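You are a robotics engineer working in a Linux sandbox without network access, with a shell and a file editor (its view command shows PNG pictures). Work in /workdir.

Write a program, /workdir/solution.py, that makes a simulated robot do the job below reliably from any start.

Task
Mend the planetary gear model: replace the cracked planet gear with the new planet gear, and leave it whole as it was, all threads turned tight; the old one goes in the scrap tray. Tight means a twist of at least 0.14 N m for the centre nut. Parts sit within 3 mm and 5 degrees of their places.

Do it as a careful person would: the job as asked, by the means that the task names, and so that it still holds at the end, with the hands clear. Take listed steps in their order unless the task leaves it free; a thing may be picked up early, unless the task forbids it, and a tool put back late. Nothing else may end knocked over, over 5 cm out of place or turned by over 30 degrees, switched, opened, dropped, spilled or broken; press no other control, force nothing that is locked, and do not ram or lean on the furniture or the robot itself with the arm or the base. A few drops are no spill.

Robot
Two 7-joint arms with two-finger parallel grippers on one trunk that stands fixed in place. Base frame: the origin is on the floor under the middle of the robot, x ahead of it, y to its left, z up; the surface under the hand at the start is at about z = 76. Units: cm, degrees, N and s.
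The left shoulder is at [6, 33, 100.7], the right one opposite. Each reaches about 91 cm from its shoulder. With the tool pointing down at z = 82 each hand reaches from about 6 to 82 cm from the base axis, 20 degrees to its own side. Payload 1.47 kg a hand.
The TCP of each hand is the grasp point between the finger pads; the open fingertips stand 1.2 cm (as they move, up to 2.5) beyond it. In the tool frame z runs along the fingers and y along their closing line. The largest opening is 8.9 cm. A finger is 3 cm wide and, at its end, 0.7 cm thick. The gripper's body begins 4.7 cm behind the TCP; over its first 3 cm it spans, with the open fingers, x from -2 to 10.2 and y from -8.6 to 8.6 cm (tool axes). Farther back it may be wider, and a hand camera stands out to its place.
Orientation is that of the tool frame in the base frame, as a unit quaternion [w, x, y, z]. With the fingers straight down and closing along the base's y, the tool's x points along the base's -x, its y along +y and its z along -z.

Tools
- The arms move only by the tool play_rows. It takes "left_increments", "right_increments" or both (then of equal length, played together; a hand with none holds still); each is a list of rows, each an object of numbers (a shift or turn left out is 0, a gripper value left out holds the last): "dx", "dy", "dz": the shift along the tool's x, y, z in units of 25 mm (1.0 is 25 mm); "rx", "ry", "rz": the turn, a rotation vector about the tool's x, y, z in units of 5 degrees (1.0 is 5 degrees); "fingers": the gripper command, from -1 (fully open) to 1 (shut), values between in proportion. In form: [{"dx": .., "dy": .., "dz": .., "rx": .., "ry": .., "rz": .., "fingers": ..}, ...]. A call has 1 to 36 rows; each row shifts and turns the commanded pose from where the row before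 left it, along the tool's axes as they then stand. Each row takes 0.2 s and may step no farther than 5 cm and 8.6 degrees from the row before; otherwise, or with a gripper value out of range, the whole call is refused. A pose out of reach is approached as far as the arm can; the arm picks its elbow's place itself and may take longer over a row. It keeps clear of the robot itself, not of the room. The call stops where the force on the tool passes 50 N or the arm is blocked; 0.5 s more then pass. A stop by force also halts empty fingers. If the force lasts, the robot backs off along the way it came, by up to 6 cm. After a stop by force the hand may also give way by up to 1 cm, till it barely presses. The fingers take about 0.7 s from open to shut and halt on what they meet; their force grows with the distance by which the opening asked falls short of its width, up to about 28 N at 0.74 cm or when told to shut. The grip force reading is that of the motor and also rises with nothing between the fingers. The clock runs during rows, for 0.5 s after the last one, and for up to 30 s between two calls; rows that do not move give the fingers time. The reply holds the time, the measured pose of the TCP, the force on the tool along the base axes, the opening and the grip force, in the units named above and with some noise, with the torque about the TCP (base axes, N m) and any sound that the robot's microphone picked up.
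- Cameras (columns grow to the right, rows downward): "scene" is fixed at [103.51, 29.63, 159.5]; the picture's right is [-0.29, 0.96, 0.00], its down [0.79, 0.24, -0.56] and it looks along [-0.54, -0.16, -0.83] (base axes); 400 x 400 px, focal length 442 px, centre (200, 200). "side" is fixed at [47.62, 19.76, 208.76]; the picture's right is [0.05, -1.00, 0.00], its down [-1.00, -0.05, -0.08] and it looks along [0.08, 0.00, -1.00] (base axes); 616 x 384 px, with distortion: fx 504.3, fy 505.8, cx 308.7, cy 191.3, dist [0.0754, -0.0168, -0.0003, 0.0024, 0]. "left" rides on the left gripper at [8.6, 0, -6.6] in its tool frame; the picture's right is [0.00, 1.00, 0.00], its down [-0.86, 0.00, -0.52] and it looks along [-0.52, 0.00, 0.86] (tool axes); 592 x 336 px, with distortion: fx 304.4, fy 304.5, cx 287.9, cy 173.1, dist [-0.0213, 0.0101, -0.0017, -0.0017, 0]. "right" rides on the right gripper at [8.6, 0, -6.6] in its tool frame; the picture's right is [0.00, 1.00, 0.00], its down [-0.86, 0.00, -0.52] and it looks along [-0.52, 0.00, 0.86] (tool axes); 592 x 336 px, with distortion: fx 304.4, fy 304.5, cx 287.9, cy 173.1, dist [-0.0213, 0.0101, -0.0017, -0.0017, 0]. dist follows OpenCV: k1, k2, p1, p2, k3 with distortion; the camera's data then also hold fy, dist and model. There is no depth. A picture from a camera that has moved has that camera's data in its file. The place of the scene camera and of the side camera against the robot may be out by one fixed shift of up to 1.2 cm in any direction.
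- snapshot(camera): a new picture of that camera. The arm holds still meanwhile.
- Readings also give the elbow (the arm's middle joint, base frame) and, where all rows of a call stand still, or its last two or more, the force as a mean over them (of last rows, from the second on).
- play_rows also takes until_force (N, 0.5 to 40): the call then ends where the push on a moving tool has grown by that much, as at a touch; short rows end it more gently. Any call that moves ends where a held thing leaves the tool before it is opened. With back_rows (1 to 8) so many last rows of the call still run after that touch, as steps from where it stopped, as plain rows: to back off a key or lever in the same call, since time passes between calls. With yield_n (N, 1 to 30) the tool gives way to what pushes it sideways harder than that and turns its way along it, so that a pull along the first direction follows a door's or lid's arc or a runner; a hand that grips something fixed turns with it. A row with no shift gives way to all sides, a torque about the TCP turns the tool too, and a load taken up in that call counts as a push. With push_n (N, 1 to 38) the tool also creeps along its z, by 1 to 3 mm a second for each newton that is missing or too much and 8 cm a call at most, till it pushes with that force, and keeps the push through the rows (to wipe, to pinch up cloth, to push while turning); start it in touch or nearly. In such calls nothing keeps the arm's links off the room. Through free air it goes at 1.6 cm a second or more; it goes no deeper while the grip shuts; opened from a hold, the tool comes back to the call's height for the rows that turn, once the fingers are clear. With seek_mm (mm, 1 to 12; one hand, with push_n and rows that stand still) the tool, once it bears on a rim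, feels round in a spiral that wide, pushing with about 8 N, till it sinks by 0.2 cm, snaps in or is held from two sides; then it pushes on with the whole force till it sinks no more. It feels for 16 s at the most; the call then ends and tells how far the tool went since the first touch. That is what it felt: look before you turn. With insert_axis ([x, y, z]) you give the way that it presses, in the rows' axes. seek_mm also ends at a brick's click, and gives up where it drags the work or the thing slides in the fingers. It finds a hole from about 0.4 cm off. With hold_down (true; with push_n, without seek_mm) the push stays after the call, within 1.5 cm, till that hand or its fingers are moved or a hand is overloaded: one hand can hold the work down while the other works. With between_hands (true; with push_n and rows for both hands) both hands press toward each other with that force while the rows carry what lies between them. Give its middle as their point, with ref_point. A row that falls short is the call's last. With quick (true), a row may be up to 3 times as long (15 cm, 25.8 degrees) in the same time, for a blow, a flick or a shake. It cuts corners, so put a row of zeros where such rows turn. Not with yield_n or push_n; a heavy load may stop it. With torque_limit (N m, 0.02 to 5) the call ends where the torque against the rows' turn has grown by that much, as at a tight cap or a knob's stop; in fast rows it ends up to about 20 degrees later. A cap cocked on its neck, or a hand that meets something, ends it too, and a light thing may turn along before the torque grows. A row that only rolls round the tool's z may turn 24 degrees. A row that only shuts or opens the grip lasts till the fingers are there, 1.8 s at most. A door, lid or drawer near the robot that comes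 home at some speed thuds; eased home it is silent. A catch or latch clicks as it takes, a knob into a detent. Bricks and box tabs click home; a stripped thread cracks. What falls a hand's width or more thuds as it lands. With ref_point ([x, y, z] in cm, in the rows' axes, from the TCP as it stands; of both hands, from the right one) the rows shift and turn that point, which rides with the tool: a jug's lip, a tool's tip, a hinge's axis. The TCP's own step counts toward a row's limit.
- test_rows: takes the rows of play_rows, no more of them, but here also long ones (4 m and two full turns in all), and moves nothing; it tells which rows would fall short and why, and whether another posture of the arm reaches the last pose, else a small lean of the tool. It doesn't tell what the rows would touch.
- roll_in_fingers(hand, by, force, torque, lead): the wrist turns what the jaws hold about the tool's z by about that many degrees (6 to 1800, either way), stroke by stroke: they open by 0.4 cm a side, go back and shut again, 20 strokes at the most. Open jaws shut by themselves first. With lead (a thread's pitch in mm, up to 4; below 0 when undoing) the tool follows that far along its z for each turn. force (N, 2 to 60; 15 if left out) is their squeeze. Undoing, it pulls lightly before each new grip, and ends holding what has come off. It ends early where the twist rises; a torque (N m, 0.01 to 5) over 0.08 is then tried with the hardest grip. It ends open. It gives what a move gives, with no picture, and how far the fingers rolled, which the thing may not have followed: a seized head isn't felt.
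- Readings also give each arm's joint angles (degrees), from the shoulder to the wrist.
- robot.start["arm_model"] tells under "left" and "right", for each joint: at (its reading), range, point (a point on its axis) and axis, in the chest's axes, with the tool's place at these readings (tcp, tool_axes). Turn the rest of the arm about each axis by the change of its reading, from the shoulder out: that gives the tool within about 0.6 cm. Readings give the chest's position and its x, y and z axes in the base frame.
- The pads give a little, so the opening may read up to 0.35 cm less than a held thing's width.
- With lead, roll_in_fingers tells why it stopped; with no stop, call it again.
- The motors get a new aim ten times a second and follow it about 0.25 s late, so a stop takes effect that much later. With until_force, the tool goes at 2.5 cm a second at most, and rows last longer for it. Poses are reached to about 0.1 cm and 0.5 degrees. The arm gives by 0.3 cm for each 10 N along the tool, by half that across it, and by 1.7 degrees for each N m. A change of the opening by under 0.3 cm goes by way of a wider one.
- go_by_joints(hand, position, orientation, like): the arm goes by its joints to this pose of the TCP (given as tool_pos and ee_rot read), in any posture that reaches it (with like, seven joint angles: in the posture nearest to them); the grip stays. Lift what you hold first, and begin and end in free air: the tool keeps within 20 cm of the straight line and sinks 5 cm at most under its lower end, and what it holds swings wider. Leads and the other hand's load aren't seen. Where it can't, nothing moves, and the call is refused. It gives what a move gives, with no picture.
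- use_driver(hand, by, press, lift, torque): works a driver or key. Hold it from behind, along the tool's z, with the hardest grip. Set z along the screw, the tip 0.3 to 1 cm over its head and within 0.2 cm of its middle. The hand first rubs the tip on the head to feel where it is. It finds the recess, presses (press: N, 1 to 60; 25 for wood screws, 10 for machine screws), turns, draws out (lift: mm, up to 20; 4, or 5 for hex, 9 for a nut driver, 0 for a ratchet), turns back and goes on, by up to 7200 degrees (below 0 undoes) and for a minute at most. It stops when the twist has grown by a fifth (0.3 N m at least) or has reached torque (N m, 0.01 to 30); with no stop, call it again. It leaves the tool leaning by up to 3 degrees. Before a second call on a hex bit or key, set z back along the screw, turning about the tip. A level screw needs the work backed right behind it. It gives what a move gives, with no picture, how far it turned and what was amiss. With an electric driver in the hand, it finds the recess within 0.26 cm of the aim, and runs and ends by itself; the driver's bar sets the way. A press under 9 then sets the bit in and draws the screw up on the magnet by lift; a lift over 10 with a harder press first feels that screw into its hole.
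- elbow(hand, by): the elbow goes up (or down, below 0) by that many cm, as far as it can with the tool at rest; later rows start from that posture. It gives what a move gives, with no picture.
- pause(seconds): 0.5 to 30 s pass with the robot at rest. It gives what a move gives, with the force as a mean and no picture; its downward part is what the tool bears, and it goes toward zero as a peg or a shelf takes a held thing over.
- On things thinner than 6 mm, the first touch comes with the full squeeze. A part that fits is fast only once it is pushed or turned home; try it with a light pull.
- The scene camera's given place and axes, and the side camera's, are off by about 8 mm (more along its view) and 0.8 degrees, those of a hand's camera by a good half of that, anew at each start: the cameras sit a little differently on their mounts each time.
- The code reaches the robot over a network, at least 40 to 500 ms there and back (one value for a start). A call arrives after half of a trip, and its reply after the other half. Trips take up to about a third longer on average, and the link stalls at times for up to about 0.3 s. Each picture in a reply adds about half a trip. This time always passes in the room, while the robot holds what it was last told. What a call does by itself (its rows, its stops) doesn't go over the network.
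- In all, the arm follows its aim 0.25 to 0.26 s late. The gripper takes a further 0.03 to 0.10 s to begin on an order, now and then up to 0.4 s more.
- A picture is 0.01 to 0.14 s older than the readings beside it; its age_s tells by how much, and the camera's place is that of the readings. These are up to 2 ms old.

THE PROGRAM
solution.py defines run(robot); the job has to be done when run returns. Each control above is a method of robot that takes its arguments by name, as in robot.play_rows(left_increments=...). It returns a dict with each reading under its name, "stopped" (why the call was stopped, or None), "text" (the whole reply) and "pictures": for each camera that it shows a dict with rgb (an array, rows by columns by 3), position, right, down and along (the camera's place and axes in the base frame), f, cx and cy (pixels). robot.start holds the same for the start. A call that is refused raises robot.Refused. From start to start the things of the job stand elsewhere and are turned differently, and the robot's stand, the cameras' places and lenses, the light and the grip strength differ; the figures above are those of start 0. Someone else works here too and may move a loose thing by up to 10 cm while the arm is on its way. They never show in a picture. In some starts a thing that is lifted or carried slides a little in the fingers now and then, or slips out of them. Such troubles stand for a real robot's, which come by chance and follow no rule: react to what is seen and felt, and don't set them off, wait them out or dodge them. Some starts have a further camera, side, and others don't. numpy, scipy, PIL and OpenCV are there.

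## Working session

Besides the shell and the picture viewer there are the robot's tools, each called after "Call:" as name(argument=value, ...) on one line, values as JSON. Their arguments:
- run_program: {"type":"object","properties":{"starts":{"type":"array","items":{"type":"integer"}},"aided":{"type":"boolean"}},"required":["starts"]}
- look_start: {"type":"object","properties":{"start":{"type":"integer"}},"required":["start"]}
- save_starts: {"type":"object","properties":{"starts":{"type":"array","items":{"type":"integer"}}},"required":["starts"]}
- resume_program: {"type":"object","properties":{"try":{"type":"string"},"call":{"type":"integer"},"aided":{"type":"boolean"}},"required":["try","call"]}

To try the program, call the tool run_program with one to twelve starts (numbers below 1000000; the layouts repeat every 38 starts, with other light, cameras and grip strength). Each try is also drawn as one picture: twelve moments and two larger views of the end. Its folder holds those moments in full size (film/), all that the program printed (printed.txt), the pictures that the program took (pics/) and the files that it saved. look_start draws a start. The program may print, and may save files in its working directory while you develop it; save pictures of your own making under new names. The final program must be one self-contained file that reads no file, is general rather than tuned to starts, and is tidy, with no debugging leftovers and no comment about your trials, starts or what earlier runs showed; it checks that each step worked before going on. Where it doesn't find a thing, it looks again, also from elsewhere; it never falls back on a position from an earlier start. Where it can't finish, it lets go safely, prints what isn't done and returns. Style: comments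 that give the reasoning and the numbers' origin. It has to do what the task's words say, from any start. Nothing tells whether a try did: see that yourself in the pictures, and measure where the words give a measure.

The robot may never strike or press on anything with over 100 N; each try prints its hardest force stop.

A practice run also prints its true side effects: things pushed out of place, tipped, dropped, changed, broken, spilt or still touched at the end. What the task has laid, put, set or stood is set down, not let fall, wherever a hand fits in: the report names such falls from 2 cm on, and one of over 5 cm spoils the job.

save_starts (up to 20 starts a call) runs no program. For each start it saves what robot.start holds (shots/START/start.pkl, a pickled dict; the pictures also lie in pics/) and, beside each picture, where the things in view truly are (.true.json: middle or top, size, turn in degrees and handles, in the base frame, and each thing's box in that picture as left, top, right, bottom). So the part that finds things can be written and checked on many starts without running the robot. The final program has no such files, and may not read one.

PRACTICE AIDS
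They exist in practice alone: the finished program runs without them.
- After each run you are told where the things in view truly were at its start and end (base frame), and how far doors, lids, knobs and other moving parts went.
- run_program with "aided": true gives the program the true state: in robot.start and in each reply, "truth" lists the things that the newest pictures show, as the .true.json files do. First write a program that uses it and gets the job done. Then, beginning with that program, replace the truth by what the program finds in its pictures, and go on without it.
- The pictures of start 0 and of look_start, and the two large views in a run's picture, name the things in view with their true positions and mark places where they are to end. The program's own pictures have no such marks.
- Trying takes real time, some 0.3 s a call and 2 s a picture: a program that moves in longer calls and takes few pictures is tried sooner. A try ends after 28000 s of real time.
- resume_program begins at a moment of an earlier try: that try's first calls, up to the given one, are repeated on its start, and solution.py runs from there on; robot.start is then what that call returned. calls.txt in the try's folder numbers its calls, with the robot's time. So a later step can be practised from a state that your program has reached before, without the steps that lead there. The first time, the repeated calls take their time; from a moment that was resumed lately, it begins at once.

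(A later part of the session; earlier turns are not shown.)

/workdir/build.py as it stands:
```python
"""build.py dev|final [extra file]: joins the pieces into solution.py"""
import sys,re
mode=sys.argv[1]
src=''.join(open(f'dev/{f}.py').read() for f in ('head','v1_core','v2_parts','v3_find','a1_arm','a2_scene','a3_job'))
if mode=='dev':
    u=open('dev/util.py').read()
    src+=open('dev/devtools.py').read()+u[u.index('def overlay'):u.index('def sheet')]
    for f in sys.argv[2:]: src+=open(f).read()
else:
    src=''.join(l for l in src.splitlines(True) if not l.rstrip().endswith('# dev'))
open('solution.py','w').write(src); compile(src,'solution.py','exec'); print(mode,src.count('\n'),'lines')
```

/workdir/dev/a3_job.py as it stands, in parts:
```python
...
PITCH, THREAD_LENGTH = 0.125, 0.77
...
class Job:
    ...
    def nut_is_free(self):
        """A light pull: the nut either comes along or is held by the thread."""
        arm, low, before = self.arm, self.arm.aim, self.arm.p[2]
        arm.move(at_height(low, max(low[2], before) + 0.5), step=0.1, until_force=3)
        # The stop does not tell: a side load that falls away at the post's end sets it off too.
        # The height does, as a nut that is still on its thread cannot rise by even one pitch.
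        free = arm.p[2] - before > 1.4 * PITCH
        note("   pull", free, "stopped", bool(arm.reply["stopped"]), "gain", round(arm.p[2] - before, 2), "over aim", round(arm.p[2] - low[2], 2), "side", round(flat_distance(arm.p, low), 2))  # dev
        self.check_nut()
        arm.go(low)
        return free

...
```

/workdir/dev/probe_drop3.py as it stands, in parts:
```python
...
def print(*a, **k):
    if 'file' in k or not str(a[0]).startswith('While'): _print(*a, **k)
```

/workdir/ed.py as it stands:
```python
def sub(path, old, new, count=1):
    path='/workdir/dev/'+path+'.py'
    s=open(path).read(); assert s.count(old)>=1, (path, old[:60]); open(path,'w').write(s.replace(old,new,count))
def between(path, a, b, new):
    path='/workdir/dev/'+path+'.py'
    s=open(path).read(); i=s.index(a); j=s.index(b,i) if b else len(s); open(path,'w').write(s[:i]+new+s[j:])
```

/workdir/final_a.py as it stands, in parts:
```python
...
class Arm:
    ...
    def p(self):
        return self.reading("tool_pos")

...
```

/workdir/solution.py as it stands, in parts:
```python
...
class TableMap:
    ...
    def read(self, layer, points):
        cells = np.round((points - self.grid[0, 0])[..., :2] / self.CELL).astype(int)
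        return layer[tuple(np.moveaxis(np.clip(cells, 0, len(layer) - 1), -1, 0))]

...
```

```bash
cd /workdir && python - <<'E'
from ed import *
sub('a3_job','''        # The height does, as a nut that is still on its thread cannot rise by even one pitch.
        free = arm.p[2] - before > 1.4 * PITCH
''','''        # The height does: on its thread the nut stays where it is, within the arm's 0.15 cm of stick.
        free = arm.p[2] - before > 0.15
''')
E
python build.py final && sed -n 1,430p dev/a3_job.py | grep -v "# dev$"
```

```text
final 2057 lines


# ---------------------------------------------------------------------------
# Handling
# ---------------------------------------------------------------------------

UP = np.array([0.0, 0.0, 1.0])
# The thread: M8, right-handed; from tight, the nut comes free after 6.2 turns.
PITCH, THREAD_LENGTH = 0.125, 0.77
# Aiming this much too low presses on the nut with about 8 N. The board is loose and
# weighs only 8 N; without the press it would turn and wander along with the nut.
PRESS = 0.5
# The task asks for 0.14 N m. The twist rises to 0.2 over the thread's last 30 degrees,
# which is how the nut is found, and beyond that steeply.
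TIGHT = 0.23
# Shifts along x and y, and turns (cm at the part's key), for a part that does not slip on.
NUDGES = [np.zeros(3)] * 2 + [size * sign * way for size in (0.06, 0.12, 0.18)
                              for way in np.eye(3)[::-1] for sign in (1, -1)]
# The fingers open this much wider than what they are to take.
SLACK = 1.3
# The hand leans about its closing line from 25 degrees with the camera down to 50 with it up;
# beyond that the camera or the wrist would come within 2 cm of the table.
LEANS = np.arange(-25, 51, 5)


def hand_points(width, slack):
    """The outside of fingertips, fingers, knuckles, gripper body and wrist (tool frame), with margins."""
    def patch(x0, x1, y0, y1, z, spacing):
        x, y = np.meshgrid(np.arange(x0, x1 + 0.01, spacing), np.arange(y0, y1 + 0.01, spacing))
        half = np.c_[x.ravel(), y.ravel(), np.full(x.size, z)]
        return np.vstack([half, half * [1, -1, 1]])
    tip, opening = fingertip(width), width + slack
    return np.vstack([patch(-1.6, 1.6, width / 2 + 0.2, opening / 2 + 1.0, tip, 0.2),
                      patch(-1.6, 1.6, opening / 2 + 0.9, opening / 2 + 1.7, tip - 0.8, 0.2),
                      patch(-2.0, 2.0, width / 2 + 0.3, opening / 2 + 4.5, tip - 4.2, 0.5),
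                      patch(-2.5, 11.0, 0, 9.0, -4.7, 0.5),
                      *(np.c_[circle(2 + 0.45 * back), np.full(48, -back)] for back in range(8, 27))])


def righting_lean(grasp):
    """The lean that brings a part held like this nearest to upright, and the tilt that is left."""
    tilts = [grasp.carried_by(Body(None, np.zeros(3), tool_axes(0, lean_towards(180, angle)))).tilt
             for angle in LEANS]
    return LEANS[np.argmin(tilts)], min(tilts)


class Job:
    def __init__(self, robot):
        self.arm, self.other_arm = Arm(robot, "left"), Arm(robot, "right")
        self.scene = Scene(robot, self.arm)
        self.model = self.scene.model
        self.as_found = self.first_sight = None
        self.tried = []  # the hand poses since the last good grip
        self.leeway = 0.0  # how much higher or lower than reckoned the held part may hang
        self.nut_tight = False
        self.to_do = [("getting ready", self.get_ready), ("surveying", self.survey), *self.steps()]

    # -- planning ----------------------------------------------------------

    def overlap(self, part, width, p, R):
        """How much higher the open hand would have to be to clear all but this part."""
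        hand = p + hand_points(width, SLACK) @ R.T
        return max((self.scene.top_over(hand, part) - hand[:, 2]).max(), 0)

    def times_tried(self, p, yaw):
        return sum(flat_distance(p, old_p) < 0.5 and abs(wrap(yaw - old_yaw, 180)) < 25
                   for old_p, old_yaw, _ in self.tried)

    def best_pose(self, part, poses, preferred_yaw):
        """Of the hand poses (p, yaw, lean) that the arm allows, a clear one near this yaw."""
        arm = self.arm

        def cost(pose):
            p, yaw, lean = pose
            R = tool_axes(yaw, lean)
            return (1e5 * (abs(yaw - arm.middle_yaw(p)) > arm.ROLL) + 1e4 * (not arm.reaches(p, R))
                    + 1e3 * min(self.overlap(part, part.width, p, R), 5)
                    + 150 * self.times_tried(p, yaw) + abs(yaw - preferred_yaw))

        poses = [(p, arm.middle_yaw(p) + wrap(yaw - arm.middle_yaw(p)), lean) for p, yaw, lean in poses]
        return min(poses, key=cost)

    def grip_pose(self, part, body):
        arm = self.arm
        angle = arm.lean_to_reach(body.p + (part.tip + fingertip(part.width)) * UP)
        poses = []
        for yaw in body.yaw + part.grip_yaw + np.arange(0, 360, part.grip_period):
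            # A lean is about the closing line, and brings a corner of the 3 cm wide fingertip lower.
            lean, corner = lean_towards(yaw + 180, angle), 1.5 * unit(angle)[1]
            closing = yaw + (90 if abs(wrap(yaw + 90 - body.yaw, 120)) < 1 else -90)
            tip = body.p + part.tip * UP + corner * (UP - unit(yaw)) + part.off_centre * unit(closing)
            poses.append((tip - fingertip(part.width) * tool_axes(yaw, lean)[:, 2], yaw, lean))
        middle = arm.middle_yaw(body.p)
        if angle:
            preferred = middle
        elif part is CRANK:
            # Of its two grips, the one that leaves the wrist free to turn once it is on the post.
            preferred = middle + wrap(body.yaw - self.model.seat(part).yaw)
        elif part.shape is GEAR and flat_distance(body.p, self.model.axis) < RING_RADIUS:
            preferred = middle + wrap(bearing(self.model.axis - body.p) - middle)
        elif part is NUT and self.model.is_on_shaft(part, body):
            preferred = middle - arm.ROLL
        else:
            preferred = arm.yaw
        return self.best_pose(part, poses, preferred)

    def is_hemmed_in(self, part, body):
        """Whether something leaves no room for the usual grip on a part that is off its shaft."""
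        p, yaw, lean = self.grip_pose(part, body)
        return (not self.model.is_on_shaft(part, body)
                and self.overlap(part, part.width, p, tool_axes(yaw, lean)) > 0.1)

    def rescue_pose(self, part, body):
        """Hand pose and width for a part that lies awkwardly: clear, deep, and good for righting it."""
        arm, middle, choices = self.arm, body.cloud.mean(0), []
        yaws = arm.middle_yaw(middle) + np.arange(-arm.ROLL, arm.ROLL + 1, 5)
        for yaw, angle, share in product(yaws, (-25, 0, 25), (0.1, 0.3, 0.5, 0.7, 0.9)):
            lean = lean_towards(yaw + 180, angle)
            R = tool_axes(yaw, lean)
            cloud = (body.cloud - middle) @ R
            aside = cloud[:, 0].min() + share * np.ptp(cloud[:, 0])
            _, y, z = cloud[np.abs(cloud[:, 0] - aside) < 1.8].T
            width = np.ptp(y) + 0.2
            # The fingertips go to its middle or a gear's radius deep, and 0.8 cm more where there is room.
            depth = min(z.mean(), z.min() + 2.2) + 0.8
            p = middle + R @ [aside, (y.min() + y.max()) / 2, depth - fingertip(width)]
            lift = self.overlap(part, width, p - 0.15 * UP, R) if width < 7.6 else np.inf
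            if lift < 1.4 and arm.reaches(p, R):
                tilt = righting_lean(body.seen_from(Body(None, p, R)))[1]
                # A grip that is wider than it need be is askew, and would turn the part.
                cost = (300 * max(lift - 0.8, 0) + 10 * (lift + abs(aside)) + 8 * width + tilt
                        + 40 * self.times_tried(p, yaw))
                choices.append((cost, (p + lift * UP, yaw, lean), width))
        if not choices:
            raise Unfinished(f"the fingers cannot get at the {part.name}")
        return min(choices, key=lambda choice: choice[0])[1:]

    def placing_pose(self, target, period, preferred_yaw):
        """The hand pose that brings the held part to the target, turned by any multiple of period."""
        grasp, poses = self.scene.grasp, []
        for turn in np.arange(0, 360, period):
            R = rot_z(turn) @ target.R @ grasp.R.T
            poses.append((target.p - R @ grasp.p, *yaw_and_lean(R)))
        return self.best_pose(self.scene.held, poses, preferred_yaw)

    # -- picking -----------------------------------------------------------

    def close_on(self, body, pose, width):
        """From over the body, go down to the pose and shut the fingers."""
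        arm, (p, yaw, lean) = self.arm, pose
        self.tried.append(pose)
        self.leeway = 0.0
        above = at_height(p, arm.aim[2])
        arm.go(above, yaw, self.scene.needed_lean(above, lean))
        arm.open_to(width + SLACK)
        arm.go(at_height(p, min(p[2] + np.ptp(body.cloud[:, 2]) + 1, above[2])), yaw, lean, step=2, rest=1)
        arm.go(p, step=0.4, until_force=6)
        arm.settle()
        arm.open_to(0)

    def pick_fallen(self, part, body):
        arm, scene = self.arm, self.scene
        scene.fallen.add(part)
        scene.hover(body.cloud.mean(0))
        self.close_on(body, *self.rescue_pose(part, body))
        if arm.is_empty:
            raise Mishap(f"the fingers missed the {part.name}")
        scene.held, scene.grasp = part, scene.loose.pop(part).seen_from(arm.tool)
        # Held by one end, it may swing about the fingertips.
        self.leeway = max(flat_distance(point, arm.p) for point in body.cloud)
        self.ease_up()
        self.draw_off()

    def ease_up(self):
        """Lift a little and let go if there is a load: the fingers or the part have caught the model."""
        arm, part, low = self.arm, self.scene.held, self.arm.aim
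        arm.move(low + 1.2 * UP, step=0.2, rest=4)
        # A part weighs under 0.3 N; lifting one edge of the board takes 4 N.
        if np.linalg.norm(arm.reading("force")) > 2.5:
            arm.move(low, step=0.2)
            self.release()
            raise Mishap(f"the {part.name} is caught")

    def pick(self, part, body):
        arm, scene = self.arm, self.scene
        in_model = flat_distance(body.p, self.model.axis) < RING_RADIUS
        self.close_on(body, self.grip_pose(part, body), part.width)
        # The nut may be caught on its lobes, which are 0.3 cm wider than its flats.
        if abs(arm.width - part.width) > 0.35:
            if not arm.is_empty and not in_model:
                scene.fallen.add(part)
            raise Mishap(f"the fingers missed the {part.name}")
        self.tried.clear()
        if part is NUT and self.model.is_on_shaft(part, body):
            body = self.unscrew(body)
        # While the part still rests on something, its height is known and one view fixes the rest.
        view = scene.look()
        tilt = 1.5 if in_model else 0.05
        closing = view.tool.R[:, 1]
        centred = body.p + closing * ((view.tool.p - body.p) @ closing) * (part is not SPIDER)
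        body = fit_body(view, Body(part.shape, centred, body.R), [0.2, 0.2, 0.01, tilt, tilt, 5],
                        scene.others(part))[0]
        scene.held, scene.grasp = part, body.seen_from(view.tool)
        self.first_sight = self.seen_in_hand(view)
        scene.loose.pop(part, None)
        if part in self.model.mounted:
            self.model.mounted.remove(part)
        self.draw_off()

    def held_body(self):
        return self.scene.grasp.carried_by(self.arm.tool)

    def draw_off(self):
        """Lift the held part off its shaft, if any, never pulling as hard as the board weighs (8 N)."""
        arm, part, body = self.arm, self.scene.held, self.held_body()
        if flat_distance(body.p, self.model.axis) > RING_RADIUS:
            return
        on_shaft, low = self.model.is_on_shaft(part, body), arm.aim[2]
        if on_shaft and body.tilt > 1.5:
            # The crank sags towards its handle, and would bind if it were drawn off like that.
            spin, pivot = np.degrees(np.cross(body.R[:, 2], UP)), body.p + 0.6 * UP
            arm.go(pivot + rot_vec(spin) @ (arm.aim - pivot), None, arm.lean + spin[:2], turn=2)
        shaft = PIN_TOP if part.shape is GEAR else POST_TOP
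        top = low + max(self.model.table + shaft + 0.4 - body.cloud[:, 2].min(), 0.1)
        for _ in range(6):
            if arm.move(at_height(arm.aim, top), step=0.4, until_force=5):
                break
            self.check_width()
            # The arm gives by 0.015 cm for each newton sideways, so this takes the side load off.
            arm.play([{}] * 3)
            arm.go(arm.aim + 0.015 * arm.reading("force") * [1, 1, 0])
        else:
            raise Mishap(f"the {part.name} does not come off")
        if on_shaft and not self.is_free(part):
            self.push_down(low)
            self.release()
            raise Mishap(f"the {part.name} binds on its shaft")

    def is_free(self, part):
        """Feel sideways: the sun and the carrier weigh too little to be felt if they have come along."""
        arm, start = self.arm, self.arm.aim
        # Only a move away from the post cannot be followed by the carrier turning.
        way = bearing(self.held_body().p - self.model.axis) if part.shape is GEAR else arm.yaw + 90
        # The board slides at about 5 N.
        free = arm.move(start + 1.5 * unit(way), step=0.2, until_force=2.5)
        self.check_width()
        if not free:
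            arm.go(start, step=0.2)
        return free

    def check_width(self):
        if self.arm.is_empty:
            raise Mishap("the part has left the fingers")

    def seen_in_hand(self, view):
        """Where the held part's outline lies in the picture, and the share of it found."""
        expected = self.scene.grasp.carried_by(view.tool)
        body, share = fit_body(view, expected, [0.2, 0.2, 0.2, 4, 4, 4])
        rim = expected.shape.edges(1e3 * UP)[0]
        return view.project(body.to_base(rim)), share

    def check_grasp(self, view):
        """A slide along the line of sight hardly shows, so any slide calls for a fresh grip."""
        self.check_width()
        pixels, share = self.seen_in_hand(view)
        slide = np.linalg.norm(pixels - self.first_sight[0], axis=1).mean()
        if slide > 2 or share < 0.7 * self.first_sight[1]:  # 2 px are 0.08 cm
            raise Mishap(f"the {self.scene.held.name} has slid in the fingers")

    # -- putting down ------------------------------------------------------

    def carry(self, p, yaw, lean, floor=0.0):
        """Bring the hand over p, keeping low so that a part that slips out cannot fall far."""
        arm, scene, table_map = self.arm, self.scene, self.scene.map
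        part = scene.held
        # The hand cuts corners by about 0.5 cm; it keeps 0.75 off sideways and at least 1.2 above.
        relief = self.model.table + 1.2 + self.leeway + np.maximum(
            cv2.dilate(table_map.relief(scene.others(part)), disk(3)), floor)
        points = np.vstack([hand_points(arm.width, 0), scene.grasp.cloud])
        length, angle = flat_distance(p, arm.aim), abs(yaw - arm.yaw) + np.linalg.norm(lean - arm.lean)
        shares = np.linspace(0, 1, int(max(length / 1.0, angle / 7.5)) + 2)
        poses = [(at_height(arm.aim + share * (p - arm.aim), 0), arm.yaw + share * (yaw - arm.yaw),
                  arm.lean + share * (lean - arm.lean)) for share in shares]
        lowest = []
        for place, *turn in poses:
            hand = place + points @ tool_axes(*turn).T
            lowest.append((table_map.read(relief, hand) - hand[:, 2]).max())
        # The way climbs and sinks by 1.5 cm a row at the most.
        rows_apart = np.abs(np.subtract.outer(np.arange(len(poses)), np.arange(len(poses))))
        heights = np.max(lowest - 1.5 * np.maximum(rows_apart - 1, 0), axis=1)
        through = arm.follow([(at_height(place, z), *turn) for (place, *turn), z in zip(poses, heights)])
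        self.check_width()
        if not through:
            self.leeway = min(self.leeway + 2.5, 8)  # no part is longer than 8 cm
            self.ease_up()
            raise Mishap(f"the hand was stopped on its way with the {part.name}")

    def release(self):
        arm, scene = self.arm, self.scene
        part = scene.held
        scene.held, scene.loose[part] = None, self.held_body()
        arm.open_to(arm.width + SLACK)
        scene.rise()

    def set_down(self, p):
        """Go down until the held part touches, which it should do with the hand at p."""
        arm, doubt = self.arm, 1.5 + self.leeway
        near = arm.aim[2] < p[2] + doubt or arm.move(p + doubt * UP, step=0.5, rest=1, until_force=5)
        if near and arm.move(p - doubt * UP, step=0.15, until_force=3):
            raise Mishap("nothing is under the part")
        self.check_width()
        if arm.p[2] > p[2] + 1:
            # Something unseen may lie here, so the place is not chosen again.
            self.scene.map.add_clutter(self.held_body().p, radius=2)
        if not near:
            raise Mishap("something is in the part's way")
        self.release()

    def upright_pose(self, part, spot):
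        # The crank goes back one way round only, so it is laid down the way it sits in the model.
        seated = self.model.seat(part).R
        target = Body(part.shape, spot - at_height(seated @ part.shape.middle, 0) * (part is CRANK), seated)
        turned_as_seated = yaw_and_lean(target.R @ self.scene.grasp.R.T)[0]
        middle = self.arm.middle_yaw(spot)
        preferred = middle + wrap(turned_as_seated - middle) if part is CRANK else self.arm.yaw
        return self.placing_pose(target, 15, preferred)

    def righting_pose(self, part, spot):
        """Leans a part that was taken up askew towards upright; let go, it tips onto its base."""
        arm, grasp, poses = self.arm, self.scene.grasp, []
        angle = righting_lean(grasp)[0]
        for yaw in arm.middle_yaw(spot) + np.arange(-150, 151, 30):
            lean = lean_towards(yaw + 180, angle)
            cloud = grasp.cloud @ tool_axes(yaw, lean).T
            poses.append((spot - at_height(cloud.mean(0), cloud[:, 2].min()), yaw, lean))
        return self.best_pose(part, poses, arm.middle_yaw(spot) + 60)

    def park(self, part):
        spot = self.scene.parking_spot(part)
        p, yaw, lean = (self.righting_pose if part in self.scene.fallen else self.upright_pose)(part, spot)
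        self.carry(p, yaw, lean)
        self.set_down(p)

    def scrap(self, part):
        arm, scene = self.arm, self.scene
        for _ in range(3):
            tray = scene.loose[TRAY]
            # The tray has 2.6 cm to spare around the gear; 1.5 of them may save a lean.
            spot = tray.p + TRAY_FLOOR * UP
            if arm.lean_to_reach(spot + 8 * UP):
                spot = spot - 1.5 * unit(arm.azimuth(spot))
            p, yaw, lean = self.placing_pose(Body(part.shape, spot, 0), 15, arm.yaw)
            if arm.lean_to_reach(p + 4 * UP):
                yaw, lean = arm.middle_yaw(p), scene.needed_lean(p + 4 * UP)
                p = at_height(spot - tool_axes(yaw, lean) @ scene.grasp.p, p[2])
            self.carry(p, yaw, lean, floor=TRAY.shape.height)
            seen = scene.recognise(scene.look(), TRAY, tray.p, 10)
            if seen is None:
                break
            scene.loose[TRAY] = seen
            if flat_distance(seen.p, tray.p) < 0.7:
                return self.set_down(p)
        raise Mishap("the scrap tray is not where it was")

    # -- mounting ----------------------------------------------------------

    def seating_pose(self, part):
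        arm, seat = self.arm, self.model.seat(part)
        middle = arm.middle_yaw(seat.p)
        if part is NEW_GEAR:
            preferred = middle + wrap(bearing(self.model.axis - seat.p) - middle)
        else:
            preferred = middle + arm.ROLL if part is NUT else arm.yaw
        p, yaw, lean = self.placing_pose(seat, part.period, preferred)
        if np.linalg.norm(lean) > 6 or abs(yaw - middle) > arm.ROLL:
            raise Mishap(f"the {part.name} needs another grip")
        return p, yaw, lean

    def push_down(self, z):
        """Go down to z gently; a side load from a chamfer stops the hand too, so it tries on."""
        arm = self.arm
        for _ in range(4):
            before = arm.p[2]
            if arm.move(at_height(arm.aim, z), step=0.25, until_force=4):
                break
            self.check_width()
            if before - arm.p[2] < 0.05:
                break
        return arm.p[2] - z

    def slip_on(self, part, rest_height):
        """Lower the held part over its shaft, stage by stage, until it rests at that height."""
        arm, scene = self.arm, self.scene
        heights = [entry + 0.2 for entry in part.entries] + [rest_height - 0.15]
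        p, yaw, lean = self.seating_pose(part)
        self.carry(p, yaw, lean)
        arm.go(p + (heights[0] + 0.3 - part.seat) * UP, step=0.5, rest=2, until_force=5)
        view = scene.look()
        self.check_grasp(view)
        scene.track_model(view)
        p, yaw, lean = self.seating_pose(part)
        for stage, (upper, lower) in enumerate(zip(heights, heights[1:])):
            # The first stage is a round hole. Once on its pin, the gear can only turn.
            guided = part is NEW_GEAR and stage > 0
            for dx, dy, turn in NUDGES:
                if (turn and stage == 0) or ((dx or dy) and guided):
                    continue
                start = at_height(arm.aim, p[2]) if guided else p + [dx, dy, 0]
                arm.go(start + (upper - part.seat) * UP, yaw + np.degrees(turn / part.key), lean, rest=1)
                if not guided:
                    arm.settle()
                short = self.push_down(p[2] + lower - part.seat)
                if short < 0.27:
                    break
            else:
                if part is CRANK and stage > 0:
                    # The sun may have jumped a tooth, which shows only in its hexagon, half a flat on.
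```

```bash
cd /workdir && sed -n '596,$p' dev/a3_job.py | grep -v "# dev$"
```

```text
            scene.rise()

    def let_go(self):
        """Put down whatever is held, in a free place or else right below, and take the hand away."""
        arm, scene = self.arm, self.scene
        with suppress(Mishap, Unfinished):
            self.back_off()
            if scene.held:
                self.park(scene.held)
        with suppress(Mishap):
            if scene.held:
                arm.move(at_height(arm.aim, self.model.table + 2.5), step=0.25, until_force=3)
                self.release()
            scene.rise()
            arm.go(arm.aim + 6 * UP, None, scene.needed_lean(arm.aim + 6 * UP))

    def attempt(self, what, step):
        """Repeat the step until it says that all is well."""
        upset = False
        for _ in range(12):
            try:
                if upset:
                    self.back_off()
                upset = False
                if step():
                    return
            except Mishap as mishap:
                print(f"While {what}: {mishap}; trying again.")
                upset = True
        raise Unfinished(f"{what} did not succeed")

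    def bring(self, part, put, arrived):
        """Take the part and put it; whether a fresh look then shows that it has arrived."""
        scene = self.scene
        if scene.held:
            self.park(scene.held)
        # Drawing a part off can lift the gears next to it out of mesh.
        raised = put == self.mount and CRANK not in self.model.mounted and scene.raised_gear()
        if raised:
            self.remesh(*raised)
            return False
        if part not in scene.fallen:
            far_end = scene.locate(TRAY) if part is OLD_GEAR else scene.loose.get(part)
            scene.map_table((self.model.axis + far_end.p) / 2 if far_end else self.model.axis)
        body = scene.locate(part)
        if arrived(part, body):
            return True
        if part in scene.fallen or self.is_hemmed_in(part, body):
            self.pick_fallen(part, body)
            self.park(part)
            return False
        self.pick(part, body)
        put(part)
        return arrived(part, scene.locate(part))

    def is_parked(self, part, body):
        return part not in self.scene.fallen and flat_distance(body.p, self.model.axis) > 12

    def is_scrapped(self, part, body):
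        return self.scene.is_in_tray(body.p, margin=1)

    def is_mounted(self, part, body):
        return part in self.model.mounted and (part is not NUT or self.nut_tight)

    def get_ready(self):
        # The right hand starts over the work area, so it moves to its own side first.
        self.other_arm.unwind(self.other_arm.shoulder + [30, -3, 10])
        self.arm.unwind(self.arm.shoulder + HOME)
        return True

    def survey(self):
        scene = self.scene
        scene.survey()
        self.as_found = self.model.state.copy()
        scene.locate(TRAY)
        scene.locate(NEW_GEAR)
        scene.map_table(self.model.axis + 18 * unit(0))
        return True

    def steps(self):
        """The repair: what each step is, and a function that tells whether it has been done."""
        def bring(part, put, arrived):
            return lambda: self.bring(part, put, arrived)

        scrap = bring(OLD_GEAR, self.scrap, self.is_scrapped)
        stack = sorted((NUT, COLLAR, CRANK, SPIDER), key=lambda part: part in self.scene.fallen)
        return [*((f"taking the {part.name} off", bring(part, self.park, self.is_parked))
                  for part in stack),
                ("scrapping the cracked gear", scrap),
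                *((f"putting the {part.name} on", bring(part, self.mount, self.is_mounted))
                  for part in (NEW_GEAR, SPIDER, CRANK, COLLAR)),
                ("screwing the nut on", bring(NUT, self.screw_on, self.is_mounted)),
                ("checking that the cracked gear is still in the tray", scrap)]

    def work(self):
        while self.to_do:
            self.attempt(*self.to_do[0])
            del self.to_do[0]

    def mend(self):
        try:
            self.work()
        except Unfinished as reason:
            # A small part that has fallen in between the gears is covered by the spider and the crank.
            if not (self.scene.fallen & {NUT, COLLAR} and SPIDER in self.model.mounted):
                raise
            print(f"Opening the model first, because {reason}.")
            self.to_do = self.steps()
            self.work()


def run(robot):
    job = Job(robot)
    try:
        job.mend()
    except Unfinished as reason:
        print(f"Stopped because {reason}.")
    finally:
        job.let_go()
        undone = "; ".join(what for what, _ in job.to_do)
        print(f"Not done: {undone}." if undone else "The gear model is mended.")
```

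```bash
cd /workdir && python - <<'E'
from ed import *
sub('a3_job','''        # The height does: on its thread the nut stays where it is, within the arm's 0.15 cm of stick.
''','''        # The height does: thread and pads give by under 0.05 cm, a free nut rises by over 0.3.
''')
E
python build.py final && awk 'length>108' solution.py | wc -l; grep -n "note(\|dev_\|# dev\|open(\|truth\|pickle\|import os" solution.py; python -c "import ast;ast.parse(open('solution.py').read());import solution;print('ok')"; python -m pyflakes solution.py 2>&1 | head; cp solution.py final_b.py; rm -rf dev_bak8; cp -r dev dev_bak8
```

```text
final 2057 lines
0
ok
python3.13: No module named pyflakes
```

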